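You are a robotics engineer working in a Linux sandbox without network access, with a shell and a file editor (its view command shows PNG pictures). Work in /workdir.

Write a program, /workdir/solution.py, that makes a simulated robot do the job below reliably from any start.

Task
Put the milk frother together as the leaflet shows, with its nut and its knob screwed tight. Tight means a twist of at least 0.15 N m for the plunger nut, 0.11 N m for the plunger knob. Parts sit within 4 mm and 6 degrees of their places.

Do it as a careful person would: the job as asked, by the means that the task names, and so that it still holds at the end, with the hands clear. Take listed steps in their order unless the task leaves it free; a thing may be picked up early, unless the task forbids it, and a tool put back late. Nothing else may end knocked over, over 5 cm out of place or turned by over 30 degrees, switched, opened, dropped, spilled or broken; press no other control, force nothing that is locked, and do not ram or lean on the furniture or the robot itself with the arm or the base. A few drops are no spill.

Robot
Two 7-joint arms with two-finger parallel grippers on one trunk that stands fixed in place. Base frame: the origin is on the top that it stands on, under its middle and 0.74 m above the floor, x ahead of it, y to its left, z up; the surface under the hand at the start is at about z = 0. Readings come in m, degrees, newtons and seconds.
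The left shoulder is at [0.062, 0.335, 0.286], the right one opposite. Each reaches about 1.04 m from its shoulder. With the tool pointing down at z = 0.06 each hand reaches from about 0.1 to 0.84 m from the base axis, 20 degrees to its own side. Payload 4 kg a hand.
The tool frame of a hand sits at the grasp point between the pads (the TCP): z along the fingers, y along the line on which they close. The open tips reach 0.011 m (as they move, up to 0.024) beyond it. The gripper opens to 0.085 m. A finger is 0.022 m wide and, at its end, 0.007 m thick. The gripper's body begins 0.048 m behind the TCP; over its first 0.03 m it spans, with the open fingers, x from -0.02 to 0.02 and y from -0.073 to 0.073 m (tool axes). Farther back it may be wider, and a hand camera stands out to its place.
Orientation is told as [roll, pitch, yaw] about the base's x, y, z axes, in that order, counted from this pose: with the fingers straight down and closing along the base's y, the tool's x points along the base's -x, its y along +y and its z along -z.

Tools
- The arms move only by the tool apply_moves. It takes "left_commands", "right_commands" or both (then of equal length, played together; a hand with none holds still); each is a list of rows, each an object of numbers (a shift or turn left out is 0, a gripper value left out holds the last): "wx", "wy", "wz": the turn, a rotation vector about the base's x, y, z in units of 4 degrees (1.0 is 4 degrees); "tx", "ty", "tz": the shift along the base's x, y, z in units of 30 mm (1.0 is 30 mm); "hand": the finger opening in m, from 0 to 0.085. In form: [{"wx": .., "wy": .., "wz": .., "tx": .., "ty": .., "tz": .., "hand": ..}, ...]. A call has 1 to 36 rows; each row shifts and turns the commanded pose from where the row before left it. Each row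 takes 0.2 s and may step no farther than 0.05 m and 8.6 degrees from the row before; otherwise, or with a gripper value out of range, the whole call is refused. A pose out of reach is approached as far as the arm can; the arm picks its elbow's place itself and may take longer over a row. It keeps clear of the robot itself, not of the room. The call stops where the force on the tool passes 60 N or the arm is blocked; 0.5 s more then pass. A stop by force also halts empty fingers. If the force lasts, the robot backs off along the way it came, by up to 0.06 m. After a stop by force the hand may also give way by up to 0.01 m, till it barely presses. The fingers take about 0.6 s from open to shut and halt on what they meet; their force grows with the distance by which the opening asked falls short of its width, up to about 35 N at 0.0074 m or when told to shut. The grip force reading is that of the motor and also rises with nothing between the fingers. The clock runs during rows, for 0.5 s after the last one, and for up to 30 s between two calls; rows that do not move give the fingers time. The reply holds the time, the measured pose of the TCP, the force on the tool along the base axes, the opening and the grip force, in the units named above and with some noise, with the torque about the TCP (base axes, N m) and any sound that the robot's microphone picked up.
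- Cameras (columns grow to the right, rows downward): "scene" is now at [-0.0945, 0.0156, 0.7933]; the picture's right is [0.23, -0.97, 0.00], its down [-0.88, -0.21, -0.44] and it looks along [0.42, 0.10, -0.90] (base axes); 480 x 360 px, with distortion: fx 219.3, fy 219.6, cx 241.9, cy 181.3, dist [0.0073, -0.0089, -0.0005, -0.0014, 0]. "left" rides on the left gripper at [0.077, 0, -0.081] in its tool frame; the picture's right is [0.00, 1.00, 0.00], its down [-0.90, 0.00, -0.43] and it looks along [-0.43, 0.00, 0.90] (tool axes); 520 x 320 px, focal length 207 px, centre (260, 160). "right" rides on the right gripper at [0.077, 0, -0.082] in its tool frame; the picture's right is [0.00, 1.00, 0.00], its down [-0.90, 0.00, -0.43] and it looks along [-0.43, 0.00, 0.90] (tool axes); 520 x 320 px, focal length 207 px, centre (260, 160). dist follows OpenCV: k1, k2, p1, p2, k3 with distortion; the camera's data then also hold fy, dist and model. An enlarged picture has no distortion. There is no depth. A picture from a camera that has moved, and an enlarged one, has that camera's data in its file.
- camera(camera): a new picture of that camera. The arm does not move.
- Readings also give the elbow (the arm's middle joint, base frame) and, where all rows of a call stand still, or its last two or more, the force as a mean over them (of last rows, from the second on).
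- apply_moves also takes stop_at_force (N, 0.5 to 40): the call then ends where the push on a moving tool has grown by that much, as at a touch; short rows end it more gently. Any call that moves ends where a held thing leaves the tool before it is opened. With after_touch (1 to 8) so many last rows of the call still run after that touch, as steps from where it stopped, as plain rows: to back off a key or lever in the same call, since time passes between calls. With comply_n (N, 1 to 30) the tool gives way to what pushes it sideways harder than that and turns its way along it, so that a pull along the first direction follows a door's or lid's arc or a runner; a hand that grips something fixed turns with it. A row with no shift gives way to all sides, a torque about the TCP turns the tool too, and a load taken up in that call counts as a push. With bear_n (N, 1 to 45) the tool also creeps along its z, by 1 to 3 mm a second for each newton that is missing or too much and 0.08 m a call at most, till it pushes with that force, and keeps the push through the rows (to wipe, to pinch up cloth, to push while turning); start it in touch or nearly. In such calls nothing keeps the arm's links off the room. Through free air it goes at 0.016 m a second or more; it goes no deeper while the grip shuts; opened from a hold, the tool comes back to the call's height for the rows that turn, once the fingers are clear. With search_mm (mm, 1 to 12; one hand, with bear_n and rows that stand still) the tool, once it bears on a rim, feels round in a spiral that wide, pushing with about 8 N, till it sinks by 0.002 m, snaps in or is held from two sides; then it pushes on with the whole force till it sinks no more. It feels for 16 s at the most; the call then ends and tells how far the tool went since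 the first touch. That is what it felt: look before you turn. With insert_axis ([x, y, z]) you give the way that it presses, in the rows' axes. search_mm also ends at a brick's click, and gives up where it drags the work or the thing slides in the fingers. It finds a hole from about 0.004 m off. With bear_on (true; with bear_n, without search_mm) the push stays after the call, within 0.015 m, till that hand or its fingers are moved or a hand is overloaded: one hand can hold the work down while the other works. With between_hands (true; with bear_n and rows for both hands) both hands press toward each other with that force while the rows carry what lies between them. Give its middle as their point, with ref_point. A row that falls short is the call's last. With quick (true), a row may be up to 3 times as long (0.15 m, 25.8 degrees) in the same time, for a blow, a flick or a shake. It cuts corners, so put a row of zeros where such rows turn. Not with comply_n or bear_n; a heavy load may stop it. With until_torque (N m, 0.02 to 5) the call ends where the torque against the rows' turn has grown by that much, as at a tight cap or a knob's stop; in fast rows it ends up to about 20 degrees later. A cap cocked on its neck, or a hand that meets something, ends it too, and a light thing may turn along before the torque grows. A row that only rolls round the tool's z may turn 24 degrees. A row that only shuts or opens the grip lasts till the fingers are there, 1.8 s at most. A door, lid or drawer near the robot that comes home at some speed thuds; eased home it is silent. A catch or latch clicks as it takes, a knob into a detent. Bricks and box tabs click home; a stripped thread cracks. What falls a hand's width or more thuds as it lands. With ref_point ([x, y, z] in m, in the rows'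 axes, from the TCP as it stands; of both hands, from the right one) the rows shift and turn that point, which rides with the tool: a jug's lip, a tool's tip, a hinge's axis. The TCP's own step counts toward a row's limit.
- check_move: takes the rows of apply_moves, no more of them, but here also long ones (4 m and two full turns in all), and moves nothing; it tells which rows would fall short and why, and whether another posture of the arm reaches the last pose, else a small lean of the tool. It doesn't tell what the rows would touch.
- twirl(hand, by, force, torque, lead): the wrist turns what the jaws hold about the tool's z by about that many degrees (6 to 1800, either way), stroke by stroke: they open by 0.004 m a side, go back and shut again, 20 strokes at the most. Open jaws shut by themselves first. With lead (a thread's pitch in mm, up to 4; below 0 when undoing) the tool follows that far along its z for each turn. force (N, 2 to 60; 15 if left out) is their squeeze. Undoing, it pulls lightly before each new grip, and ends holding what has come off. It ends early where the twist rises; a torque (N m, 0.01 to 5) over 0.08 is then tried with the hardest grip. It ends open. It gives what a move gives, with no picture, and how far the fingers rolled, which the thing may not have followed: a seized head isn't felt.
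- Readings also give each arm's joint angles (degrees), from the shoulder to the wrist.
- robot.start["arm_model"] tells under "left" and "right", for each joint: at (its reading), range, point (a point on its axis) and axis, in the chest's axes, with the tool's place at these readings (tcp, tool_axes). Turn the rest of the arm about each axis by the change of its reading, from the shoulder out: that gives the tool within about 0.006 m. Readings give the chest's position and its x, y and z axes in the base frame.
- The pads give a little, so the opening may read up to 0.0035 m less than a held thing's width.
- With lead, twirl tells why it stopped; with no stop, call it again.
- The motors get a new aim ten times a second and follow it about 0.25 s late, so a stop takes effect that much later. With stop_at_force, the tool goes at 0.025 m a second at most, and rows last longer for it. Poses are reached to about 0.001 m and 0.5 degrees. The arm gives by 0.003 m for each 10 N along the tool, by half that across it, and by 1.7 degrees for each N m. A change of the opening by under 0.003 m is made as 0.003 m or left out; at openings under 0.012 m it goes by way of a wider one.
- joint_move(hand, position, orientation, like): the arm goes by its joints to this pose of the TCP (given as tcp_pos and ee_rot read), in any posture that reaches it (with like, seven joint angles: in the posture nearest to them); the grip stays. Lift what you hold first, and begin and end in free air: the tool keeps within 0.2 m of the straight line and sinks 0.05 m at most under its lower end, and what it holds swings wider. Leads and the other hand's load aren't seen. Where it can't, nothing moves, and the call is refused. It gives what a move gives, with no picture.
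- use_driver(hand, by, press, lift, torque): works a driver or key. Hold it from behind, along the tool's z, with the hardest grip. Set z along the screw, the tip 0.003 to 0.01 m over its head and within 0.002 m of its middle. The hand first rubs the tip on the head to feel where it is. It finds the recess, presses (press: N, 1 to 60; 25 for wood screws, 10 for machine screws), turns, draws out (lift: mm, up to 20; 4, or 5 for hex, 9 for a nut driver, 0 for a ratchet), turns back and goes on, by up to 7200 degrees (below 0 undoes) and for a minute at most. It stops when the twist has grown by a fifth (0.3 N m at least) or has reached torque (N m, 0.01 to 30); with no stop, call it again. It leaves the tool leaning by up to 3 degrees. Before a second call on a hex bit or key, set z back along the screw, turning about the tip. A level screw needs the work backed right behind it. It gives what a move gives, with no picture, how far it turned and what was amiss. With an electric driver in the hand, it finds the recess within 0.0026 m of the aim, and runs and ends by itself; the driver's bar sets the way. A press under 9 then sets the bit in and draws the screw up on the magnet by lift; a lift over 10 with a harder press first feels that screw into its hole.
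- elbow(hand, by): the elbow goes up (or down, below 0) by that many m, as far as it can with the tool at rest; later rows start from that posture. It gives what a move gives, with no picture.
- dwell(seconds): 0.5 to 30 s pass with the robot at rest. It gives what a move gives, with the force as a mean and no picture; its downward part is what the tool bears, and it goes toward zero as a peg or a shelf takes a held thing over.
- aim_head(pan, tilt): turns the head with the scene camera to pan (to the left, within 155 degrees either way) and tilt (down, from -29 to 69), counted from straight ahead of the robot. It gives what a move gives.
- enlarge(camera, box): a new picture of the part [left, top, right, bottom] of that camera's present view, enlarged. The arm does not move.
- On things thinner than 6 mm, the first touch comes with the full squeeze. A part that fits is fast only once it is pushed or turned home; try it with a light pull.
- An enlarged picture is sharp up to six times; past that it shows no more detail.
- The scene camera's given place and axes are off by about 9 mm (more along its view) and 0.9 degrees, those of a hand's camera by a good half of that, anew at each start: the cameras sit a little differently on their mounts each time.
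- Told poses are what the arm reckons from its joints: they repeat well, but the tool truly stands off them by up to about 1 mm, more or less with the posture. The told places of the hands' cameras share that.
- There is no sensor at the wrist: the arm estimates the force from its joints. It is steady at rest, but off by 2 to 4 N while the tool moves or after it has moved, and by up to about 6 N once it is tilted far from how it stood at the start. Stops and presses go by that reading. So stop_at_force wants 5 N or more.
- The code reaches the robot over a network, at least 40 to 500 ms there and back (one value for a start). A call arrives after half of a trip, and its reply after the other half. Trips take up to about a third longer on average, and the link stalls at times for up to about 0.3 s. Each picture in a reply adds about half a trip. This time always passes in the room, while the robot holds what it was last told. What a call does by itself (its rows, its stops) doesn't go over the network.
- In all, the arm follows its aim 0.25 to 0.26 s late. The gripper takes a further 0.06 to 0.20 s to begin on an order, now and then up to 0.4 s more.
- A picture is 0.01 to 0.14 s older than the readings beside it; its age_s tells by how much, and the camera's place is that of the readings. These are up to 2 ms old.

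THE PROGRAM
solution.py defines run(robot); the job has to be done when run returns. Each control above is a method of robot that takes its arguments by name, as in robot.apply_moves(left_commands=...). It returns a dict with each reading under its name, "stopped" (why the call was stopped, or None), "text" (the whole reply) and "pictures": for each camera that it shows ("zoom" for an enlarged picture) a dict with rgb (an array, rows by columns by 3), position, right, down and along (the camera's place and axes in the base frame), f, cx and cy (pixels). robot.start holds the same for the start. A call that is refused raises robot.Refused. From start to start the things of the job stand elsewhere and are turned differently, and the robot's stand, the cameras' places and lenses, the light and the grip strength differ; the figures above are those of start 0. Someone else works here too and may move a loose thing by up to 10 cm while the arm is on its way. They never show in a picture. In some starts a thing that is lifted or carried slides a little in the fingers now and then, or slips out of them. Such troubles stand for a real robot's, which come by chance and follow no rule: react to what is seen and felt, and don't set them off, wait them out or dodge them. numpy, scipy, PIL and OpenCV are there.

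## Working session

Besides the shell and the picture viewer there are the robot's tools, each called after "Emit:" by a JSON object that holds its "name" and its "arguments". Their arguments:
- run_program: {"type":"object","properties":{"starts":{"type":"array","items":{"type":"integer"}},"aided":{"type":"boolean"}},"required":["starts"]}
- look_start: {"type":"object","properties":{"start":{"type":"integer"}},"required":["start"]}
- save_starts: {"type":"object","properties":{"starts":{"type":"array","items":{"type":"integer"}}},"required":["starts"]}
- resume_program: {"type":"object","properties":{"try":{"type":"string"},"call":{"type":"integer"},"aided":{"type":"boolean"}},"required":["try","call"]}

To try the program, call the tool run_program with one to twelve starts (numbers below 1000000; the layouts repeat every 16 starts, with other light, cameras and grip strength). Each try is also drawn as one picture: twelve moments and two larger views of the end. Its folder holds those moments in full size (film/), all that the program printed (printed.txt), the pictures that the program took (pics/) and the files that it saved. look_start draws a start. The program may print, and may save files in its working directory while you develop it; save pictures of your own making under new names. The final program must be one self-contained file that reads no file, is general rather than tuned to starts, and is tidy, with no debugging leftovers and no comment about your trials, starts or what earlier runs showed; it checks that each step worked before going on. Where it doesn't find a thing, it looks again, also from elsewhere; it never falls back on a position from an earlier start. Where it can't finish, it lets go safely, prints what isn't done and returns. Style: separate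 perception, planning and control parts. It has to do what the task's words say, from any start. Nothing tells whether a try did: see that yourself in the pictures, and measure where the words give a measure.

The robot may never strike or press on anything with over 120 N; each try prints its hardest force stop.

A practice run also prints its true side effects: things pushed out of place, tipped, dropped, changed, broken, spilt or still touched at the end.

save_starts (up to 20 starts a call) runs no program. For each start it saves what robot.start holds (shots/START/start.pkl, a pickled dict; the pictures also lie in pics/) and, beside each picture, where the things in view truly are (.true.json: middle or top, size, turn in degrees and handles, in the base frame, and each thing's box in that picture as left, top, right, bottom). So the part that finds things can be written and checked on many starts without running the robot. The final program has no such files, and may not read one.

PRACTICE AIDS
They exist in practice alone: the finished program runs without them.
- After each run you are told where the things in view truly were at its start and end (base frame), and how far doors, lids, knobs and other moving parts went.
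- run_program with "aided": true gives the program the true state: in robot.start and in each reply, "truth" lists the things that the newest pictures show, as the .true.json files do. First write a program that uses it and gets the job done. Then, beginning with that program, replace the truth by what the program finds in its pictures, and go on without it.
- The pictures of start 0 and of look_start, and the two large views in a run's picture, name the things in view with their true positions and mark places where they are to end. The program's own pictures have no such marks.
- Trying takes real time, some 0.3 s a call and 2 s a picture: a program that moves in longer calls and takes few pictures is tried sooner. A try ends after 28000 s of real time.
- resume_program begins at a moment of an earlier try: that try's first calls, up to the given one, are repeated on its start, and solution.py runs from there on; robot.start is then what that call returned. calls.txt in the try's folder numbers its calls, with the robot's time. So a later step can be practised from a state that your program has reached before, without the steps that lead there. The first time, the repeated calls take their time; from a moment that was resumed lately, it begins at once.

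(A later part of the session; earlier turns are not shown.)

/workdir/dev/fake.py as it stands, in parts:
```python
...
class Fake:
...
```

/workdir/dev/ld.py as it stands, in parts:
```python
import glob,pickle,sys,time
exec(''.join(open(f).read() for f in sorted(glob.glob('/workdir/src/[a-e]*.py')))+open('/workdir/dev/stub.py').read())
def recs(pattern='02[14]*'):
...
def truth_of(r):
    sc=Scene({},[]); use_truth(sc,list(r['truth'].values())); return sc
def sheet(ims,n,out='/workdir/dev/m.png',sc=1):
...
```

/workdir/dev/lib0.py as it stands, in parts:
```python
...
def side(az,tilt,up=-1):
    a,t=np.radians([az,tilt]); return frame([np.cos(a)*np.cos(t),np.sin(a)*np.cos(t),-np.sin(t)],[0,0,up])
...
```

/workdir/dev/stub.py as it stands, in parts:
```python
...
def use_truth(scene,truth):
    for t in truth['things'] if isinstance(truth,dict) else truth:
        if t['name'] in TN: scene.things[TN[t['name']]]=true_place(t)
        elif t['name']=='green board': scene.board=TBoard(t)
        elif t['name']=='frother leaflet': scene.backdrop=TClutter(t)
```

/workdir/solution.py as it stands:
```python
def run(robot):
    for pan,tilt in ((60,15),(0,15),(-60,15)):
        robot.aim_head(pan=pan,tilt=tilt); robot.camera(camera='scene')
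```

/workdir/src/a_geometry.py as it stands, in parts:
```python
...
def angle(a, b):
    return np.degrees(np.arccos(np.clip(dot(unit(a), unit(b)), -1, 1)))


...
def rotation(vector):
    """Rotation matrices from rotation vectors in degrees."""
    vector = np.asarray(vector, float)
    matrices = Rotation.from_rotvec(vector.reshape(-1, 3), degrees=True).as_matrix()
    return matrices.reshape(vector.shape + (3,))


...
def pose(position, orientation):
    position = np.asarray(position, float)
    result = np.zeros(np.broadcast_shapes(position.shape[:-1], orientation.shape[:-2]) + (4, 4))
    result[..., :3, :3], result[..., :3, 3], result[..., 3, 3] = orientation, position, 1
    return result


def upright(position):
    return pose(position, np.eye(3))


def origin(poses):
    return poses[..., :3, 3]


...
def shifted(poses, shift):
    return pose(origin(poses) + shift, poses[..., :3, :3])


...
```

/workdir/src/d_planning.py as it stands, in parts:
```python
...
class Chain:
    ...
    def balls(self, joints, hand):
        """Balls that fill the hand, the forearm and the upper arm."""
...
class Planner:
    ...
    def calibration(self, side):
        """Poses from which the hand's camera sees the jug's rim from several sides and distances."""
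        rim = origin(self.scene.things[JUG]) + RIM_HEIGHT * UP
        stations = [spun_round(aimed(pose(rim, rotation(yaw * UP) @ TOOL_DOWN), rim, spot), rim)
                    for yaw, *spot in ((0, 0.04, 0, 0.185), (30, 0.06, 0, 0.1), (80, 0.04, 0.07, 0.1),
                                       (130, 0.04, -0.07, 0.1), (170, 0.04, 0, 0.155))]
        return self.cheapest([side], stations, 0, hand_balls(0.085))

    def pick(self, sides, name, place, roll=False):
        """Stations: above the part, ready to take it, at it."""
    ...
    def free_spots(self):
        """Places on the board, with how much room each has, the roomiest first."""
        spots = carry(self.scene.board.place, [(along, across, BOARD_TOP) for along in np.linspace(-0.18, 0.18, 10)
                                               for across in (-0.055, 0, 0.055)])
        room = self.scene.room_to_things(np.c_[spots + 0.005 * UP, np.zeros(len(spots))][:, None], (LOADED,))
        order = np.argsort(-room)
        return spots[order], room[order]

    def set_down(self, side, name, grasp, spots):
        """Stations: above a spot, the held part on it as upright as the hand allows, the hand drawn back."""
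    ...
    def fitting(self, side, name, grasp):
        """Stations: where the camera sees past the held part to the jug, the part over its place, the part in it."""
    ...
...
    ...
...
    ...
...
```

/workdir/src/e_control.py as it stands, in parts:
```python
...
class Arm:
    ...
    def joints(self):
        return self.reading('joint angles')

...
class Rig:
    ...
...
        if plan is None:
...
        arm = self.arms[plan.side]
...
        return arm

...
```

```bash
        tools = spun_round(upright(mouth) @ np.linalg.inv(grasp), mouth)
        hand = held_balls(name, grasp)
        return self.cheapest([side], [aimed(tools, mouth, spot), shifted(tools, 0.02 * UP), shifted(tools, -depth * UP)],
                             0, rolling(hand) if name == KNOB else hand, (JUG, PLUNGER))

    def wrench(self, side, foot, avoid):
        """Stations for a hand that comes from the side to the nut, turns it and leaves."""
        nut = foot + (SEATS[NUT] + NUT_THREAD + PARTS[NUT].grip + 0.002) * UP
        level = axes(heading(0.0) * np.cos(np.radians(WRENCH_SLOPE)) - UP * np.sin(np.radians(WRENCH_SLOPE)), -UP)
        tools = spun_round(backed(pose(nut, level), FINGERTIP - 0.007), nut, 10)
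        ends = turned(tools, -WRENCH_TURN * UP, nut)
        ready = backed(tools, 0.06)
        stations = [raised(backed(tools, 0.1)), ready, tools, between(tools, ends, 2)[:, 0], ends, tools, ready]
        return self.cheapest([side], stations, 0, hand_balls(PARTS[NUT].width + FINGER_ROOM), (LOADED,),
                             (-50, -25, 0, 25, 50), lambda swept: shortfall(gap(swept, avoid).min(-1), 0.04, 0.015))

    def two_hands(self, foot):
        """Plans for a hand on the rod and a hand on the nut, with the plunger standing there."""
        pairs = []
        for side in self.arms:
            top = self.pick([side], LOADED, upright(foot), roll=True)
            if top is not None:
                posture, _ = self.arms[side].chain.inverse(top.stations[-1], top.joints, 10)
                avoid = self.arms[side].chain.balls(posture, rolling(hand_balls(0.02)))
                pairs.append((top, self.wrench(self.other(side).side, foot, avoid)))
        return min((pair for pair in pairs if pair[1] is not None), key=total_cost, default=None)

    def workplace(self):
        """The spot on the board where both hands get at the plunger best."""
        spots, room = self.free_spots()
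        found = []
        for spot in spots[room > 0.06]:
            pair = self.two_hands(spot)
            if pair is not None:
                found.append((total_cost(pair), spot))
            if len(found) == 5:
                break
        if not found:
            raise Trouble('there is no room to screw the nut down')
        return min(found, key=lambda choice: choice[0])[1]


'''
k=tail.index("def grasps")
helpers='''def spun_round(tools, pivots, step=15):
    """Tool poses at every turn about the vertical through their pivots, along a new first axis."""
    turns = np.arange(0, 360, step)[:, None] * UP
    return turned(tools, turns.reshape(-1, *(1,) * (tools.ndim - 2), 3), pivots)


def aimed(tools, point, spot):
    """Tool poses shifted so that the point lies at that spot of the tool's frame."""
    return shifted(tools, point - carry(tools, [spot])[..., 0, :])


def raised(tools, name=None):
    """Tool poses lifted to where the hand, with that part in it, passes over everything."""
    height = TRAVEL_HEIGHT + 0.07 * (name in (PLUNGER, LOADED))
    return shifted(tools, np.maximum(height - origin(tools)[..., 2:], 0) * UP)


def total_cost(plans):
    return sum(plan.cost for plan in plans)


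'''+tail[k:].rstrip()+'\n\n\n'
i=s.index("@dataclass\nclass Plan:")
s=s[:i]+helpers+s[i:]
s=s.replace('''def part_balls(name, place):
    """Small balls on the outside of a part."""''','''def held_balls(name, grasp):
    """The hand's balls, and small ones on the outside of a part that has this pose in the tool frame."""''').replace("    return np.c_[carry(place, points), np.full(len(points), 0.002)]","    return np.r_[hand_balls(PARTS[name].width), np.c_[carry(grasp, points), np.full(len(points), 0.002)]]")
s=s.replace("TRAVEL_HEIGHT = 0.24\n","""FINGER_ROOM = 0.02          # how much wider than a part the fingers open
READY = 0.085               # how far back from a part the hand looks at it
ROD_IN_VIEW = (0.035, 0.04, 0.11)       # where, in the tool frame, no held part hides the rod's tip
WRENCH_SLOPE, WRENCH_TURN = 32.0, 50.0  # of the hand that takes the nut from the side
TRAVEL_HEIGHT = 0.24
""")
open(p,'w').write(s)
p='/workdir/src/b_parts.py'; s=open(p).read()
s=s.replace("    tilts: tuple = ()","    lean: float = 4.0       # how far the hand may lean from its axis to fit it\n    tilts: tuple = ()")
s=s.replace("disc=0.004,\n                tilts","disc=0.004,\n                lean=37, tilts").replace("width=2 * radius, tilts","width=2 * radius, lean=37, tilts").replace("disc=0.0145, tilts","disc=0.0145, lean=37, tilts")
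s=s.replace("grip=0.136, reach=0.014, width=0.006)","grip=0.136, reach=0.014, width=0.006, lean=25)")
open(p,'w').write(s)

p='/workdir/src/e_control.py'; s=open(p).read()
i=s.index("class Camera")
s=s[:i]+'''class Camera:
    """A camera that rides on something whose pose is known."""

    def __init__(self, link, name, carrier):
        self.link, self.name, self.carrier = link, name, carrier
        self.whole = View(link.robot.start['pictures'][name])
        self.seat = np.linalg.inv(carrier()) @ self.whole.told
        self.mount = np.eye(4)          # its true pose in the frame of its told pose

    def look(self, point=None, span=None):
        """A new picture: the whole view, or enlarged to show a span of so many metres round a point."""
        size = self.whole.size
        middle, half = size / 2, size / 2
        if point is not None:
            local = carry(np.linalg.inv(self.carrier() @ self.seat @ self.mount), [point])[0]
            scale = self.whole.focal / max(local[2], 0.01)
            half = half * np.clip(scale * span / size[1], 1 / 6, 1)
            middle = np.clip(self.whole.centre + scale * local[:2], half, size - half)
        reply = self.link.call('enlarge', camera=self.name, box=np.r_[middle - half, middle + half].tolist())
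        view = View(reply['pictures']['zoom'], self.mount)
        self.seat = np.linalg.inv(self.carrier()) @ view.told
        return view


def rows_along(poses):
    """Rows for apply_moves that step from each pose to the next."""
    steps = np.c_[np.diff(origin(poses), axis=0) / 0.03, turn_between(poses[:-1], poses[1:]) / 4]
    return [dict(zip(('tx', 'ty', 'tz', 'wx', 'wy', 'wz'), map(float, step))) for step in steps]


class Arm:
    """One arm with its gripper and hand camera."""

    def __init__(self, link, side):
        self.link, self.side = link, side
        self.chain = Chain(link.readings, side)
        self.camera = Camera(link, side, lambda: self.pose)

    def reading(self, name):
        return np.array(self.link.readings[f'{self.side}_{name}'], float)

    @property
    def pose(self):
        turn = Rotation.from_euler('xyz', self.reading('ee_rot'), degrees=True).as_matrix()
        return pose(self.reading('tcp_pos'), turn @ TOOL_DOWN)

    @property
    def joints(self):
        return self.reading('joint angles')

    @property
    def opening(self):
        return float(self.reading('opening'))

    def balls(self):
        return self.chain.balls(self.joints, hand_balls(self.opening))

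    def holds(self, name):
        return -0.0035 < self.opening - PARTS[name].width < 0.003

    def upthrust(self):
        """The upward force on the tool at rest."""
        self.link.call('dwell', seconds=0.5)
        return float(self.reading('wrist_force')[2])

    def play(self, rows, **options):
        """Run the rows; tell why they were stopped, if they were."""
        for first in range(0, len(rows), ROWS_PER_CALL):
            commands = {f'{self.side}_commands': rows[first:first + ROWS_PER_CALL]}
            stopped = self.link.call('apply_moves', **commands, **options)['stopped']
            if stopped:
                return stopped
        return None

    def move(self, rows):
        stopped = self.play(rows)
        if stopped:
            raise Trouble(f'the {self.side} arm was stopped: {stopped}')

    def go(self, *stations, step=0.03, within=0.004):
        """Go in straight lines through free air, and take out what error is left."""
        for _ in range(3):
            self.move(rows_along(route(self.pose, *stations, step=step)) + [{}])
            stations = stations[-1:]
            error = length(origin(self.pose) - origin(stations[0]))
            if error < within:
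                return
        if error > 0.004:
            raise Trouble(f'the {self.side} arm did not get there')

    def settle(self, *stations):
        self.go(*stations, step=0.02, within=0.0003)

    def touch(self, target, step=0.0015):
        """Creep toward a pose; tell whether something was met on the way."""
        return self.play(rows_along(route(self.pose, target, step=step)) + [{}], stop_at_force=TOUCH) is not None

    def swing(self, joints, target):
        """Go by the joints to a pose, in the given posture."""
        if np.abs(joints - self.joints).max() < 10:
            self.go(target)
            return
        turn = Rotation.from_matrix(target[:3, :3] @ TOOL_DOWN).as_euler('xyz', degrees=True)
        try:
            stopped = self.link.call('joint_move', hand=self.side, position=origin(target).tolist(),
                                     orientation=turn.tolist(), like=joints.tolist())['stopped']
        except Trouble:
            if joints[5] * self.joints[5] < 0:
                raise
            self.go(*self.chain.forward(np.linspace(self.joints, joints, 12)[1:-1])[0], target)
            return
        if stopped:
            raise Trouble(f'the {self.side} arm was stopped: {stopped}')

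    def grip(self, opening):
        self.move([{'hand': float(np.clip(opening, 0, 0.085))}])

    def spin(self, degrees, rise=0.0, step=8.5):
        """Turn the tool anticlockwise about the vertical."""
        count = max(1, int(np.ceil(abs(degrees) / step)))
        self.move([{'wz': float(degrees / count / 4), 'tz': float(rise / count / 0.03)}] * count)

    def wind_to(self, wrist):
        """Turn the downward tool until the last joint reads so much."""
        self.spin(self.joints[6] - wrist)

    @contextmanager
    def pressing(self, force, unloaded):
        """Bear down with that force, over what the tool reads when unloaded, for the length of the block."""
        depth = 0.0
        for _ in range(8):
            lacking = force - (self.upthrust() - unloaded)
            if lacking < 1 or depth > 0.02:
                break
            step = min(lacking / STIFFNESS, 0.005)
            self.move([{'tz': -step / 0.06}] * 2)
            depth += step
        try:
            if lacking > 3:
                raise Trouble(f'the {self.side} hand found nothing firm to press on')
            yield
        finally:
            self.play([{'tz': depth / 0.06}] * 2)

    def withdraw(self):
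        """Let go, draw back along the fingers and rise."""
        if origin(self.pose)[2] < TRAVEL_HEIGHT - 0.01:
            self.grip(self.opening + 0.012)
            self.go(backed(self.pose, 0.06), raised(backed(self.pose, READY)))


class Rig:
    """Both arms and the head camera, in the scene."""

    def __init__(self, robot):
        self.link = Link(robot)
        self.arms = {side: Arm(self.link, side) for side in ('left', 'right')}
        self.head = Camera(self.link, 'scene', lambda: np.eye(4))
        places = [arm.chain.foot + 0.08 * heading(bearing) for arm in self.arms.values()
                  for bearing in range(0, 360, 45)]
        self.scene = Scene(places + [ball[:3] for arm in self.arms.values() for ball in arm.balls()])
        self.planner = Planner(self.scene, self.arms)

    def start(self, plan, task):
        """Go to the first station of a plan."""
        if plan is None:
            raise Trouble(f'no way was found to {task}')
        arm = self.arms[plan.side]
        arm.swing(plan.joints, plan.stations[0])
        return arm

    def begin(self, plan, task):
        """Get the other arm out of the way, then go to the first station of a plan."""
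        if plan is not None:
            other = self.planner.other(plan.side)
            if gap(other.balls(), plan.swept) < 0.07:
                self.start(self.planner.rest(other.side, plan.swept), 'make room')
        return self.start(plan, task)


'''
s=s.replace("SHUT = 0.0\n","SHUT = 0.0\nTOUCH = 6.0                 # the force that counts as a touch\nSTIFFNESS = 2400.0          # of the arm against a push from below, at most\n")
open(p,'w').write(s)
p='/workdir/src/a_geometry.py'; s=open(p).read()
s=s.replace("from dataclasses import dataclass","from contextlib import contextmanager\nfrom dataclasses import dataclass"); open(p,'w').write(s)
E
cat > src/f_lookout.py <<'E'
# ======================================================================================
# Looking: the cameras keep the scene up to date
# ======================================================================================

class Lookout:
    def __init__(self, rig):
        self.rig, self.scene = rig, rig.scene
        self.leads = {name: [] for name in PARTS if name != LOADED}     # of loose parts: (score, middle)
        self.misses = []        # (name, place) where a close look found nothing
        self.sides = []         # the arms whose cameras are calibrated
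        self.lid_on = False

    def middle(self, name):
        return carry(self.scene.things[name], [PARTS[name].middle * UP])[0]

    def know(self, name, place):
        self.scene.things[name] = place
        self.leads[name] = [(1.0, self.middle(name))]

    def forget(self, name):
        """A part no longer lies on the table."""
        self.scene.things.pop(name, None)
        self.leads.pop(name, None)

    def doubt(self, name):
        """A part is not where it was thought to be."""
        middle = self.middle(name)
        self.misses.append((name, middle))
        self.leads[name] = [lead for lead in self.leads[name] if length(lead[1] - middle) > 0.02]
        del self.scene.things[name]
        self.follow_leads(name)

    def follow_leads(self, name):
        """Take a part to be where it was seen best."""
        if self.leads[name]:
            middle = max(self.leads[name], key=lambda lead: lead[0])[1]
            if name not in self.scene.things or length((middle - self.middle(name)) * FLAT) > 0.012:
                foot = middle * FLAT + self.scene.ground(middle) * UP
                self.scene.things[name] = upright(foot)

    def glance(self, camera, point, span):
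        """Look round a point for all the loose parts."""
        view = camera.look(point, span)
        grid = table_grid(point, 0.7 * span)
        for name, leads in self.leads.items():
            if name == JUG and self.lid_on:
                continue
            leads[:] = [(score * (0.5 if view.shows(middle) else 1), middle) for score, middle in leads]
            for score, middle in sightings(view, name, grid):
                sight_line = np.c_[view.slide(middle, np.linspace(middle[2], 0.12, 12)), np.zeros(12)]
                score *= 0.4 if self.scene.room_to_things(sight_line, (name,)) < 0 and name != JUG else 1
                score *= 0.3 ** sum(length(middle - miss) < 0.02 for missed, miss in self.misses if missed == name)
                if name == JUG or self.scene.backdrop.depth(middle) < 0.02:
                    leads.append((score, middle))
            leads[:] = [lead for lead in leads if lead[0] > (0.04 if name == PLUNGER else 0.1)]
            self.follow_leads(name)

    def survey(self):
        """Find the board and the parts with the head's camera, turning the head where need be."""
        for pan in (None, 20, -20, 60, -60):
            if pan is not None:
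                self.rig.link.call('aim_head', pan=pan, tilt=60)
            view = self.rig.head.look()
            try:
                self.scene.board = Board(view)
            except Trouble:
                continue
            self.scene.backdrop = Backdrop(view, self.scene.board)
            for point in carry(self.scene.board.place, [(along, 0, 0) for along in (0, -0.27, 0.27)]):
                self.glance(self.rig.head, point, 0.45)
            return
        raise Trouble('the board is not in view')

    def visit(self, point, height=0.33):
        """Look at a place with whichever hand gets there best."""
        plan = self.rig.planner.look(self.sides or self.rig.arms, point, height)
        if plan is None:
            return None
        arm = self.rig.begin(plan, 'look round')
        self.glance(arm.camera, point, 0.35)
        return arm

    def whereabouts(self, name):
        """Where a loose part is thought to be; if that is not known, the hands' cameras search the table."""
        places = [(0, 0), (0.25, 0), (-0.25, 0), (0, -0.2), (0.3, -0.2), (-0.3, -0.2), (0.42, 0.1), (-0.42, 0.1)]
        for point in carry(self.scene.board.place, np.c_[places, np.zeros(len(places))]):
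            if name not in self.scene.things:
                self.visit(point)
        if name not in self.scene.things:
            raise Trouble(f'the {name} is nowhere to be seen')
        return self.scene.things[name]

    def inspect(self, arm, name):
        """Look closely at a loose part; tell whether it is there."""
        middle = self.middle(name)
        view = arm.camera.look(middle, 2 * PARTS[name].radius + 0.04)
        for seen in [view.slide(seen, middle[2]) for _, seen in sightings(view, name, table_grid(middle, 0.04))[:2]] + [middle]:
            place, score = lying_place(view, name, seen)
            if score > SURE:
                self.know(name, place)
                return True
        self.doubt(name)
        return False

    def rim_middles(self, view, middle, reach):
        grid = table_grid(middle, reach)
        return [view.slide(seen, middle[2]) for _, seen in sightings(view, JUG, grid)[:3]]

    def calibrate(self, side):
        """Find how a hand's camera truly sits, from five pictures of the jug's rim."""
        for _ in range(4):
            before = origin(self.whereabouts(JUG))
            plan = self.rig.planner.calibration(side)
            arm = self.rig.begin(plan, 'look at the jug')
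            arm.grip(0.085)
            self.glance(arm.camera, before + 0.05 * UP, 0.3)
            shift = (origin(self.whereabouts(JUG)) - before) * FLAT
            if length(shift) > 0.035:
                continue
            rim, views, middles = before * FLAT + shift + (BOARD_TOP + RIM_HEIGHT) * UP, [], []
            for station in plan.stations:
                arm.go(shifted(station, shift))
                views.append(arm.camera.look(rim, 0.16))
                middles.append((self.rim_middles(views[-1], rim, 0.07) + [rim])[0])
            mount, rim, share = fit_rim(views, middles, np.repeat([5, 0.6], 3))
            if share > 0.15:
                arm.camera.mount = mount
                for view in views:
                    view.camera = view.camera @ mount
                foot = rim - RIM_HEIGHT * UP
                self.know(JUG, pose(foot, rotation(handle_bearing(views, foot) * UP)))
                self.sides.append(side)
                return
        raise Trouble(f'the {side} camera did not get a good view of the jug')

    def correct_survey(self, jug):
        """Shift the board and the leaflet by what the head's camera was off at the jug."""
        shift = (origin(self.scene.things[JUG]) - jug) * FLAT
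        if length(shift) < 0.035:
            self.scene.board.place = self.scene.backdrop.place = shifted(self.scene.board.place, shift)

    def see_jug(self, arm):
        """Look at the jug from close above; tell whether it stands near where it was thought to."""
        jug = self.scene.things[JUG]
        for span in (0.17, 0.4):
            view = arm.camera.look(origin(jug) + RIM_HEIGHT * UP, span)
            foot = self.jug_foot(view, origin(jug), span / 2)
            if foot is not None:
                moved = length(foot - origin(jug)) > 0.01
                frame = rotation(handle_bearing([view], foot) * UP) if moved else jug[:3, :3]
                self.know(JUG, pose(foot, frame))
                if PLUNGER not in self.leads and PLUNGER in self.scene.things:
                    self.scene.things[PLUNGER] = shifted(self.scene.things[PLUNGER], foot - origin(jug))
                return not moved
        raise Trouble('the jug is not in view')

    def jug_foot(self, view, near, reach):
        """Where the jug stands, told by its rim or by the lid on it."""
        if self.lid_on:
            seat = (JUG_FLOOR + SEATS[LID]) * UP
            grid = table_grid(near, reach) + (near[2] - BOARD_TOP / 2) * UP + seat
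            for _, seen in sightings(view, LID, grid)[:3]:
                foot, score = standing_place([view], PARTS[LID], seen - PARTS[LID].middle * UP, 0.004, 0)
                if score > SURE:
                    return foot - seat
            return None
        rim = near + RIM_HEIGHT * UP
        for middle in self.rim_middles(view, rim, reach) + [rim]:
            _, middle, share = fit_rim([view], [middle], np.full(6, 0.001))
            if share > 0.2:
                return middle - RIM_HEIGHT * UP
        return None

    def see_rod(self, arm, foot):
        """The foot of the plunger, told by its tip, when it stands near that place."""
        view = arm.camera.look(foot + ROD_LENGTH * UP, 0.03)
        foot, score = standing_place([view], ROD_END, foot, 0.005, 0)
        if score < 0.25:
            raise Trouble('the tip of the rod is not in view')
        return foot

    def see_rod_in_jug(self, arm):
        foot = self.see_rod(arm, origin(self.scene.things[JUG]) + JUG_FLOOR * UP)
        self.scene.things[PLUNGER] = upright(foot)
        return foot

    def see_on_rod(self, arm, name, foot, height):
        """How high up the plunger a part sits that should be near that height, or None if it is not there."""
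        part, jug = PARTS[name], origin(self.scene.things[JUG])
        view = arm.camera.look(foot + (height + part.middle) * UP, 2 * part.radius + 0.02)
        seen, score = standing_place([view], part, foot + height * UP, 0, 0.008, behind_wall(jug, view.eye))
        return seen[2] - foot[2] if score > 0.25 else None

    def see_grasp(self, arm, name, grasp):
        """The pose in the tool frame of a held part that had this one."""
        part, tool = PARTS[name], arm.pose
        if arm.holds(name):
            view = arm.camera.look(carry(tool @ grasp, [part.middle * UP])[0], 2 * part.radius + 0.02)
            place, score = held_place(view, part, tool @ grasp, tool, arm.opening)
            if score > SURE:
                return np.linalg.inv(tool) @ place
        raise Trouble(f'the {name} is not in the hand as it should be')


E
cat > src/g_job.py <<'E'
# ======================================================================================
# The job
# ======================================================================================

WRIST_END = 162.0           # strokes of the wrist go from minus this to plus this
PITCH = 0.001               # of both threads
NUT_PRESS = 23.0            # on the wheel, so that it holds about 0.22 N m before it slips round
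KNOB_PRESS = 20.0


class Job:
    def __init__(self, robot):
        self.rig = Rig(robot)
        self.scene, self.planner, self.lookout = self.rig.scene, self.rig.planner, Lookout(self.rig)
        self.arm = self.held = self.grasp = None       # the arm, the part free in its hand, its pose there

    def steps(self):
        """What is to be done, in the leaflet's order."""
        yield 'find the parts', self.find_parts
        yield 'put the plunger into the jug', lambda: self.into_jug(PLUNGER)
        for name in (COARSE, SPACER, FINE, NUT):
            yield f'put the {name} on the rod', lambda name=name: self.onto_rod(name)
        yield 'screw the nut tight', self.screw_nut
        yield 'put the plunger back into the jug', lambda: self.into_jug(LOADED)
        yield 'put the lid on', lambda: self.onto_rod(LID)
        yield 'put the knob on the rod', self.start_knob
        yield 'screw the knob tight', self.screw_knob

    def find_parts(self):
        for arm in self.rig.arms.values():
            arm.go(shifted(arm.pose, (0.38 - origin(arm.pose)[2]) * UP))
        self.lookout.survey()
        jug = origin(self.lookout.whereabouts(JUG))
        for side in self.rig.arms:
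            if side not in self.lookout.sides:
                self.lookout.calibrate(side)
        self.lookout.correct_survey(jug)

    # ---------------------------------------------------------------- Taking and putting down

    def approach(self, name):
        """Bring a hand to where it is ready to take a loose part; return it with its plan."""
        for _ in range(8):
            place = self.lookout.whereabouts(name)
            plan = self.planner.pick(self.lookout.sides, name, place)
            if plan is None:
                arm = self.lookout.visit(origin(place), TRAVEL_HEIGHT)
                if arm is None:
                    self.lookout.doubt(name)
                elif name in self.scene.things:
                    self.lookout.inspect(arm, name)
                continue
            arm = self.rig.begin(plan, f'reach the {name}')
            arm.grip(PARTS[name].width + FINGER_ROOM)
            self.lookout.glance(arm.camera, origin(place), 0.3)
            if name not in self.scene.things or length(origin(self.scene.things[name]) - origin(place)) > 0.025:
                continue
            arm.go(plan.stations[1])
            if self.lookout.inspect(arm, name):
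                plan = self.planner.pick(self.lookout.sides, name, self.scene.things[name])
                if (plan is not None and plan.side == arm.side and np.abs(plan.joints - arm.joints)[[2, 4, 6]].max() < 45
                        and length(turn_between(arm.pose, plan.stations[1])) < 32
                        and length(origin(arm.pose) - origin(plan.stations[1])) < 0.05):
                    return arm, plan
            arm.go(raised(arm.pose))
        raise Trouble(f'no way was found to take the {name}')

    def take(self, arm, name, place, stations):
        """Shut the hand on a part and lift it."""
        above, ready, tool = stations
        arm.settle(ready, backed(tool, 0.015))
        if arm.touch(tool, 0.003):
            if length(origin(arm.pose) - origin(tool)) > 0.003:
                raise Trouble(f'the hand met something on its way to the {name}')
            arm.go(backed(arm.pose, 0.001))
        arm.grip(SHUT)
        if not arm.holds(name):
            raise Trouble(f'the hand missed the {name}')
        self.arm, self.held, self.grasp = arm, name, np.linalg.inv(arm.pose) @ place
        self.lookout.forget(name)
        arm.go(ready, above, step=0.015)
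        self.check_grasp()

    def check_grasp(self):
        self.grasp = self.lookout.see_grasp(self.arm, self.held, self.grasp)
        if PARTS[self.held].reversible and self.grasp[2, 2] > 0:
            middle = carry(self.grasp, [PARTS[self.held].middle * UP])[0]
            self.grasp = turned(self.grasp, 180 * self.grasp[:3, 0], middle)

    def well_held(self):
        return angle(self.grasp[:3, 2], -UP) <= PARTS[self.held].lean

    def pick(self, name):
        """Take a loose part; one that does not lie well in the hand is stood upright and taken anew."""
        for _ in range(5):
            arm, plan = self.approach(name)
            self.take(arm, name, self.scene.things[name], plan.stations)
            if self.well_held():
                return arm
            self.set_down()
        raise Trouble(f'the {name} could not be taken straight')

    def set_down(self, spots=None):
        """Stand the held part on the board."""
        arm, name = self.arm, self.held
        spots = self.planner.free_spots()[0][:12:2] if spots is None else spots
        plan = self.planner.set_down(arm.side, name, self.grasp, spots)
        self.rig.begin(plan, f'put the {name} down')
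        tool = plan.stations[1]
        arm.go(shifted(tool, 0.012 * UP), step=0.015)
        arm.touch(shifted(tool, -0.004 * UP))
        self.lookout.know(name, tool @ self.grasp)
        self.held = None
        arm.withdraw()

    def release(self):
        self.held = None
        self.arm.grip(self.arm.opening + 0.012)

    # ---------------------------------------------------------------- Fitting

    def carry_to_jug(self):
        """Carry the held part to where the camera sees the jug; return that pose."""
        for _ in range(4):
            self.rig.begin(self.planner.fitting(self.arm.side, self.held, self.grasp), f'fit the {self.held}')
            if self.held == KNOB:
                tip = origin(self.scene.things[PLUNGER]) + ROD_LENGTH * UP
                self.arm.wind_to(-WRIST_END)
                self.arm.go(aimed(self.arm.pose, tip, ROD_IN_VIEW))
            if self.lookout.see_jug(self.arm):
                return self.arm.pose
        raise Trouble('the jug does not stay in its place')

    def tool_for(self, foot):
        """The tool pose, turned as little as may be, that has the held part upright at that place."""
        self.check_grasp()
        if not self.well_held():
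            raise Trouble(f'the {self.held} has swung in the fingers')
        return pose(foot, axes(UP, (self.arm.pose @ self.grasp)[:3, 0])) @ np.linalg.inv(self.grasp)

    def into_jug(self, name):
        arm = self.pick(name)
        self.carry_to_jug()
        floor = origin(self.scene.things[JUG]) + JUG_FLOOR * UP
        tool = self.tool_for(floor)
        arm.settle(shifted(tool, (RIM_HEIGHT + 0.03) * UP), shifted(tool, (RIM_HEIGHT + 0.005) * UP))
        if not arm.touch(shifted(tool, 0.008 * UP), 0.005):
            arm.touch(shifted(tool, -0.006 * UP))
        if origin(arm.pose)[2] > origin(tool)[2] + 0.006 or not arm.holds(name):
            arm.go(raised(arm.pose, name))
            raise Trouble(f'the {name} did not go down into the jug')
        self.release()
        self.scene.things[PLUNGER] = upright(floor)
        arm.go(raised(arm.pose), aimed(tool, floor + ROD_LENGTH * UP, ROD_IN_VIEW))
        self.lookout.see_rod_in_jug(arm)

    def start_on_rod(self):
        """Set the held part's bore over the rod's tip; return the pose from which the rod was seen."""
        arm = self.arm
        outlook = self.carry_to_jug()
        for nudge in [0 * UP, 0 * UP] + [0.0012 * heading(bearing) for bearing in (0, 180, 90, 270)]:
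            tip = self.lookout.see_rod_in_jug(arm) + ROD_LENGTH * UP
            tool = self.tool_for(tip + nudge)
            arm.settle(shifted(tool, 0.02 * UP), shifted(tool, 0.003 * UP))
            arm.touch(shifted(tool, -0.009 * UP))
            if origin(arm.pose)[2] < origin(tool)[2] - 0.003:
                return outlook
            arm.go(shifted(tool, 0.02 * UP), outlook)
        raise Trouble(f'the {self.held} does not go onto the rod')

    def onto_rod(self, name):
        """Take a part down the rod as far as the hand can go, and let it slide to its seat."""
        arm = self.pick(name)
        outlook = self.start_on_rod()
        start = arm.pose
        if name == LID:
            seat = origin(self.scene.things[JUG]) + (JUG_FLOOR + SEATS[LID]) * UP
            tool = shifted(start, seat - origin(start @ self.grasp))
            if not arm.touch(shifted(tool, 0.012 * UP), 0.005):
                arm.touch(shifted(tool, -0.003 * UP))
        else:
            fingertips = carry(start, [FINGERTIP * UP])[0]
            arm.touch(shifted(start, (BOARD_TOP + RIM_HEIGHT - 0.012 - fingertips[2]) * UP), 0.005)
        self.release()
        arm.go(shifted(start, 0.03 * UP), outlook)
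        height = SEATS[name] + NUT_THREAD * (name == NUT)
        seen = self.lookout.see_on_rod(arm, name, self.lookout.see_rod_in_jug(arm), height)
        if seen is None or abs(seen - height) > 0.004:
            self.lookout.leads[name] = []
            raise Trouble(f'the {name} is not in its place on the rod')
        self.lookout.lid_on = name == LID

    # ---------------------------------------------------------------- The nut

    def out_of_jug(self):
        for _ in range(4):
            plan = self.planner.pick(self.lookout.sides, LOADED, self.scene.things[PLUNGER], roll=True)
            arm = self.rig.begin(plan, 'reach the rod')
            arm.grip(PARTS[LOADED].width + FINGER_ROOM)
            if self.lookout.see_jug(arm):
                before = origin(self.scene.things[PLUNGER])
                foot = self.lookout.see_rod_in_jug(arm)
                self.take(arm, LOADED, upright(foot), shifted(plan.stations, foot - before))
                del self.scene.things[PLUNGER]
                return
        raise Trouble('the jug does not stay in its place')

    def hands_to_plunger(self):
        """Stand the plunger where both hands get at it; return the hand above it and the other hand's plan."""
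        for _ in range(4):
            out = LOADED in self.lookout.leads
            pair = self.planner.two_hands(origin(self.lookout.whereabouts(LOADED))) if out else None
            if pair is None:
                spot = self.planner.workplace()
                self.pick(LOADED) if out else self.out_of_jug()
                self.set_down(spot[None])
                continue
            top, before = self.rig.begin(pair[0], 'reach the rod'), origin(self.scene.things[LOADED])
            self.lookout.glance(top.camera, before, 0.3)
            if LOADED in self.scene.things and self.lookout.inspect(top, LOADED):
                foot = origin(self.scene.things[LOADED])
                if length(foot - before) < 0.01:
                    wrench = self.planner.wrench(pair[1].side, foot, top.balls())
                    return top, wrench
        raise Trouble('the plunger could not be stood where both hands get at it')

    def screw_nut(self):
        """One hand holds the nut while the other turns the rod up through it; then the nut is turned tight."""
        top, wrench = self.hands_to_plunger()
        side = self.rig.start(wrench, 'reach the nut')
        _, ready, at_nut = wrench.stations[:3]
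        foot = origin(self.scene.things[LOADED])
        side.grip(PARTS[NUT].width + FINGER_ROOM)
        side.go(ready)
        nut = self.lookout.see_from_side(side, NUT, foot + (SEATS[NUT] + NUT_THREAD / 2) * UP, 0.004, 0.004)
        side.settle(shifted(at_nut, nut - foot - (SEATS[NUT] + NUT_THREAD) * UP))
        side.grip(SHUT)
        if not side.holds(NUT):
            raise Trouble('the hand missed the nut')
        self.run_nut_down(top, side, foot)
        self.turn_nut_tight(top, side, foot)
        top.withdraw()
        side.go(ready, wrench.stations[0])

    def run_nut_down(self, top, side, foot):
        top.grip(0.016)
        top.wind_to(WRIST_END)
        foot = self.lookout.see_rod(top, foot)
        tool = pose(foot + (ROD_LENGTH - 0.004) * UP, axes(-UP, top.pose[:3, 0]))
        top.settle(backed(tool, 0.04), tool)
        sieve, idle = foot + SEATS[FINE] * UP, 0
        for _ in range(14):
            top.grip(SHUT)
            top.spin(2 * WRIST_END, PITCH * 2 * WRIST_END / 360)
            top.grip(0.016)
            before, sieve = sieve, self.lookout.see_from_side(side, FINE, sieve, 0.002, 0.002)
            idle = idle + 1 if sieve[2] - before[2] < PITCH / 3 else 0
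            if idle and self.lookout.nut_gap(side, sieve) < 0.0015:
                if idle == 2:
                    return
            top.wind_to(WRIST_END)
        raise Trouble('the nut does not run down its thread')

    def turn_nut_tight(self, top, side, foot):
        """The rod is pressed down so that the wheel holds on the board, up to a safe twist."""
        top.go(backed(top.pose, 0.045))
        top.grip(SHUT)
        side.touch(shifted(side.pose, -(NUT_THREAD + 0.002) * UP), 0.001)
        side.grip(PARTS[NUT].width + 0.01)
        foot = self.lookout.see_rod(top, foot)
        top.settle(shifted(pose(foot, top.pose[:3, :3]), (ROD_LENGTH + FINGERTIP + 0.002) * UP))
        start = side.pose
        with top.pressing(NUT_PRESS, top.upthrust()):
            for _ in range(2):
                side.grip(SHUT)
                arc = turned(side.pose, np.linspace(0, -WRENCH_TURN, 13)[:, None] * UP, foot)
                side.move(rows_along(arc))
                side.grip(PARTS[NUT].width + 0.01)
                side.go(*arc[::-3], start)

    # ---------------------------------------------------------------- The knob

    def start_knob(self):
        self.pick(KNOB)
        self.start_on_rod()
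        self.held = None

    def screw_knob(self):
        arm = self.arm
        foot = origin(self.scene.things[PLUNGER])
        knob = origin(arm.pose @ self.grasp)
        seated = 0
        for _ in range(16):
            arm.grip(SHUT)
            arm.spin(arm.joints[6] - WRIST_END, -PITCH * 2 * WRIST_END / 360)
            arm.grip(PARTS[KNOB].width + 0.012)
            views = []
            for wrist in (0, -WRIST_END):
                arm.wind_to(wrist)
                views.append(arm.camera.look(knob + PARTS[KNOB].middle * UP, 0.05))
            before, (knob, score) = knob, standing_place(views, PARTS[KNOB], knob, 0.002, 0.002)
            if score < SURE:
                raise Trouble('the knob is not on the rod')
            seated = seated + 1 if before[2] - knob[2] < PITCH / 3 and knob[2] - foot[2] < SEATS[KNOB] + 0.002 else 0
            if seated == 2:
                break
            arm.settle(pose(knob + (PARTS[KNOB].grip - PARTS[KNOB].reach + FINGERTIP) * UP, axes(-UP, arm.pose[:3, 0])))
        else:
            raise Trouble('the knob does not run down its thread')
        arm.settle(pose(knob + 0.0405 * UP, axes(-UP, arm.pose[:3, 0])))
        unloaded = arm.upthrust()
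        arm.grip(0.015)
        with arm.pressing(KNOB_PRESS, unloaded):
            arm.spin(-45, step=5)
            arm.grip(PARTS[KNOB].width + 0.012)
        arm.withdraw()

    # ---------------------------------------------------------------- Trouble

    def let_go(self):
        """Put down what is held and take both hands up."""
        if self.held is not None:
            name = self.held
            try:
                if not self.arm.holds(name):
                    raise Trouble(f'the {name} has slipped out of the hand')
                self.set_down()
            except Trouble as trouble:
                print(trouble)
                self.held = None
                self.lookout.leads[name] = []
        for arm in sorted(self.rig.arms.values(), key=lambda arm: -origin(arm.pose)[2]):
            try:
                arm.withdraw()
            except Trouble as trouble:
                print(trouble)

    def attempt(self, task, step):
        for _ in range(4):
            try:
                step()
                return True
            except Trouble as trouble:
                print(f'Trying to {task}: {trouble}')
                self.let_go()
        return False


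def run(robot):
    job = Job(robot)
    steps = list(job.steps())
    while steps and job.attempt(*steps[0]):
        del steps[0]
    print('Not done: ' + '; '.join(task for task, _ in steps) if steps else 'The frother is put together.')
E
python - <<'E'
p='/workdir/src/f_lookout.py'; s=open(p).read()
s=s.replace('''    def see_grasp(''','''    def see_from_side(self, arm, name, near, across, along):
        """Where a part on the rod is, for a hand that looks from the side."""
        part = PARTS[name]
        view = arm.camera.look(near + part.middle * UP, 2 * part.radius + 0.01)
        seen, score = standing_place([view], part, near, across, along, behind_fingers(arm.pose, arm.opening, view.eye))
        if score < 0.25:
            raise Trouble(f'the {name} is not in view on the rod')
        return seen

    def nut_gap(self, arm, sieve):
        nut = self.see_from_side(arm, NUT, sieve + (SEATS[NUT] - SEATS[FINE] + NUT_THREAD / 2) * UP, 0.002, 0.004)
        return nut[2] - sieve[2] - (SEATS[NUT] - SEATS[FINE])

    def see_grasp(''')
s=s.replace("class Lookout:\n","SURE = 0.4                  # the share of a part's outline that a picture has to bear out\n\n\nclass Lookout:\n")
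open(p,'w').write(s)
E
grep -h -o "stopped[^,]*," runs/0*/calls.txt | sort | uniq -c | head; head -c 1500 runs/024_start26/calls.txt; ls runs/024_start26 runs/024_start26/pics | head -30
```

```text
1 1.6 s apply_moves
2 2.8 s dwell
3 4.4 s apply_moves
4 4.6 s enlarge
5 4.8 s enlarge
6 5.0 s enlarge
7 5.2 s enlarge
8 8.2 s joint_move
9 17.0 s joint_move
10 17.1 s enlarge
11 18.9 s apply_moves
12 19.0 s enlarge
13 21.3 s apply_moves
14 21.4 s enlarge
15 23.7 s apply_moves
16 23.9 s enlarge
17 25.8 s apply_moves
18 25.9 s enlarge
19 30.5 s joint_move
20 38.0 s joint_move
21 38.1 s enlarge
22 39.8 s apply_moves
23 40.0 s enlarge
24 42.3 s apply_moves
25 42.5 s enlarge
26 44.8 s apply_moves
27 44.9 s enlarge
28 47.0 s apply_moves
29 47.1 s enlarge
30 51.0 s joint_move
31 53.8 s joint_move
32 53.9 s enlarge
33 55.5 s apply_moves
34 55.7 s enlarge
35 55.9 s enlarge
36 57.4 s apply_moves
37 58.7 s apply_moves
38 59.9 s apply_moves
39 61.0 s dwell
40 62.3 s apply_moves
41 63.5 s apply_moves
42 64.8 s apply_moves
43 66.0 s apply_moves
44 67.2 s apply_moves
45 68.5 s apply_moves
46 69.7 s apply_moves
47 71.4 s apply_moves
48 72.9 s apply_moves
49 73.9 s apply_moves
50 77.1 s joint_move
51 77.3 s enlarge
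52 79.0 s apply_moves
53 79.1 s enlarge
54 80.7 s apply_moves
55 81.9 s apply_moves
56 83.1 s apply_moves
57 84.3 s dwell
58 85.3 s apply_moves
59 85.5 s enlarge
60 87.0 s apply_moves
61 88.2 s apply_moves
62 89.7 s apply_moves
63 91.1 s apply_moves
64 94.2 s joint_move
65 94.3 s enlarge
66 96.0 s apply_moves
67 96.1 s enlarge
68 97.6 s apply_moves
69 99.1 s apply_moves
70 100.3 s apply_moves
71 101.5 s dwell
72 102.5 s apply_moves
73 102.7 s enlarge
74 104.2 s apply_moves
75 105.2runs/024_start26:
calls.txt
film
film.png
pics
printed.txt
rec.pkl
solution.py

runs/024_start26/pics:
000_left.json
000_left.png
000_right.json
000_right.png
000_scene.json
000_scene.png
004_zoom.json
004_zoom.png
005_zoom.json
005_zoom.png
006_zoom.json
006_zoom.png
007_zoom.json
007_zoom.png
012_zoom.json
012_zoom.png
014_zoom.json
014_zoom.png
016_zoom.json
016_zoom.png
```

```bash
cd /workdir; cat > dev/build.sh <<'E'
#!/bin/bash
# build solution.py; with "trace" the development trace is appended
cd /workdir; cat src/*.py > solution.py; if [ "$1" = trace ]; then cat dev/trace.py >> solution.py; fi
python -m py_compile solution.py && rm -rf __pycache__; wc -l solution.py
E
chmod +x dev/build.sh; dev/build.sh; sed -i 's/\[a-e\]\*.py/[a-g]*.py/; s/Scene({},\[\])/Scene([])/' dev/ld.py
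cat > dev/plan_test.py <<'E'
exec(open('/workdir/dev/ld.py').read())
sys.path.insert(0,'/workdir/dev'); import fake
for k in sys.argv[1:]:
    F=fake.Fake(k); rig=Rig(F); sc=rig.scene; P=rig.planner; use_truth(sc,F.start['truth']); t=time.time(); out=[]
    try:
        for a in rig.arms.values(): a.go(shifted(a.pose,(.38-origin(a.pose)[2])*UP))
        for s in rig.arms:
            p=P.calibration(s); a=rig.begin(p,'cal'); a.go(*p.stations); out.append('cal %.0f'%p.cost)
        for n in (PLUNGER,COARSE,SPACER,FINE,NUT,LOADED,LID,KNOB):
            if n==LOADED:
                t0=time.time(); spot=P.workplace(); p=P.pick(rig.arms,LOADED,sc.things[PLUNGER],roll=True); a=rig.begin(p,'out'); g=np.linalg.inv(p.stations[-1])@sc.things.pop(PLUNGER)
                p2=P.set_down(a.side,LOADED,g,spot[None]); rig.begin(p2,'down'); sc.things[LOADED]=upright(spot)
                top,w=P.two_hands(spot); T=rig.begin(top,'top'); w=P.wrench(w.side,spot,T.balls()); S=rig.start(w,'side'); S.go(*w.stations[1:]); S.go(w.stations[0])
                out.append('\n     nut: spot %s out %.0f down %.0f top %s %.0f side %.0f %s cpu %.0f\n    '%((spot-origin(sc.board.place))[:2]@sc.board.place[:2,:2],p.cost,p2.cost,top.side,top.cost,w.cost,w.joints.round(),time.time()-t0))
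            if n not in sc.things: out.append(n+' unseen'); continue
            p=P.pick(rig.arms,n,sc.things[n]); a=rig.begin(p,n); g=np.linalg.inv(p.stations[-1])@sc.things.pop(n)
            if n==KNOB:
                q=P.set_down(a.side,n,g@pose(0*UP,rotation([0,70,0])),P.free_spots()[0][:12:2]); out.append('(down %s)'%(q and '%.0f'%q.cost))
            q=P.fitting(a.side,n,g); rig.begin(q,'fit '+n)
            out.append('%s %s %.0f/%.0f%s'%(n[:6],a.side[0],p.cost,q.cost,' lean %.0f'%angle(g[:3,2],-UP) if angle(g[:3,2],-UP)>1 else ''))
            if n in(PLUNGER,LOADED): sc.things[PLUNGER]=upright(origin(sc.things[JUG])+JUG_FLOOR*UP)
    except Trouble as e: out.append('TROUBLE '+str(e))
    print(k,' | '.join(out),'cpu %.0f'%(time.time()-t),'t',round(F.t))
E
(python dev/plan_test.py 0 1 2 3 4 5 6 7 > /tmp/p1.txt 2>&1 &  python dev/plan_test.py 8 9 10 11 12 13 14 15 > /tmp/p2.txt 2>&1; wait); cat /tmp/p1.txt /tmp/p2.txt
```

```text
1768 solution.py
0 cal 11 | cal 8 | plunge l 2/2 | coarse l 2/2 | spacer l 3/2 | fine s l 3/3 | nut r 11/0 lean 20 | TROUBLE there is no room to screw the nut down cpu 12 t 81
1 cal 4 | cal 9 | plunge r 2/1 | coarse r 2/2 | spacer l 2/1 | fine s l 17/2 lean 30 | nut l 2/1 | TROUBLE there is no room to screw the nut down cpu 15 t 76
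2 cal 10 | cal 9 | plunge l 2/1 | coarse l 2/2 | spacer l 6/1 lean 10 | fine s l 2/2 | nut l 3/1 | TROUBLE there is no room to screw the nut down cpu 15 t 72
3 cal 9 | cal 5 | plunge l 2/2 | coarse l 3/2 | spacer l 5/1 lean 10 | fine s r 3/1 | nut r 7/1 lean 10 | TROUBLE there is no room to screw the nut down cpu 15 t 75
4 cal 9 | cal 9 | plunge r 2/1 | coarse l 2/2 | spacer l 6/2 | fine s l 2/2 | nut l 2/2 | TROUBLE there is no room to screw the nut down cpu 16 t 92
5 cal 16 | cal 8 | plunge r 2/1 | coarse l 3/2 | spacer l 2/2 | fine s l 3/2 | nut l 3/2 | TROUBLE there is no room to screw the nut down cpu 11 t 75
6 cal 13 | cal 9 | plunge l 3/3 | coarse l 8/3 lean 10 | spacer unseen | fine s l 24/2 lean 30 | nut r 2/2 | TROUBLE there is no room to screw the nut down cpu 11 t 88
7 cal 6 | cal 7 | plunge r 1/1 | coarse r 2/2 | spacer r 9/1 lean 10 | fine s l 25/2 lean 35 | nut l 5/1 lean 10 | TROUBLE there is no room to screw the nut down cpu 14 t 81
8 cal 20 | cal 9 | plunge r 2/1 | coarse l 3/2 | spacer r 2/2 | fine s l 3/2 | nut l 3/3 | TROUBLE there is no room to screw the nut down cpu 13 t 85
9 cal 4 | cal 9 | plunge r 2/1 | coarse l 3/3 | spacer r 4/1 | fine s l 1/3 | nut l 2/2 | TROUBLE there is no room to screw the nut down cpu 15 t 83
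10 cal 10 | cal 8 | plunge l 3/2 | coarse l 3/2 | spacer l 3/3 | fine s l 3/2 | nut r 11/2 | TROUBLE there is no room to screw the nut down cpu 14 t 91
11 cal 13 | cal 9 | plunge l 2/4 | coarse l 8/4 lean 10 | spacer l 5/7 | fine s l 18/2 lean 30 | nut r 3/2 | TROUBLE there is no room to screw the nut down cpu 11 t 91
12 cal 9 | cal 9 | plunge r 2/1 | coarse l 2/2 | spacer r 1/1 | fine s l 1/2 | nut r 3/2 | TROUBLE there is no room to screw the nut down cpu 16 t 84
13 cal 12 | cal 9 | plunge l 3/3 | coarse l 8/3 lean 10 | spacer r 33/0 lean 10 | fine s r 9/1 lean 10 | nut r 3/2 | TROUBLE there is no room to screw the nut down cpu 11 t 98
14 cal 10 | cal 8 | plunge l 3/1 | coarse l 2/2 | spacer r 3/3 | fine s l 6/1 lean 10 | nut l 3/2 | TROUBLE there is no room to screw the nut down cpu 10 t 87
15 cal 10 | cal 9 | plunge r 2/1 | coarse l 2/2 | spacer r 9/1 lean 10 | fine s l 1/2 | nut r 2/1 | TROUBLE there is no room to screw the nut down cpu 13 t 88
```

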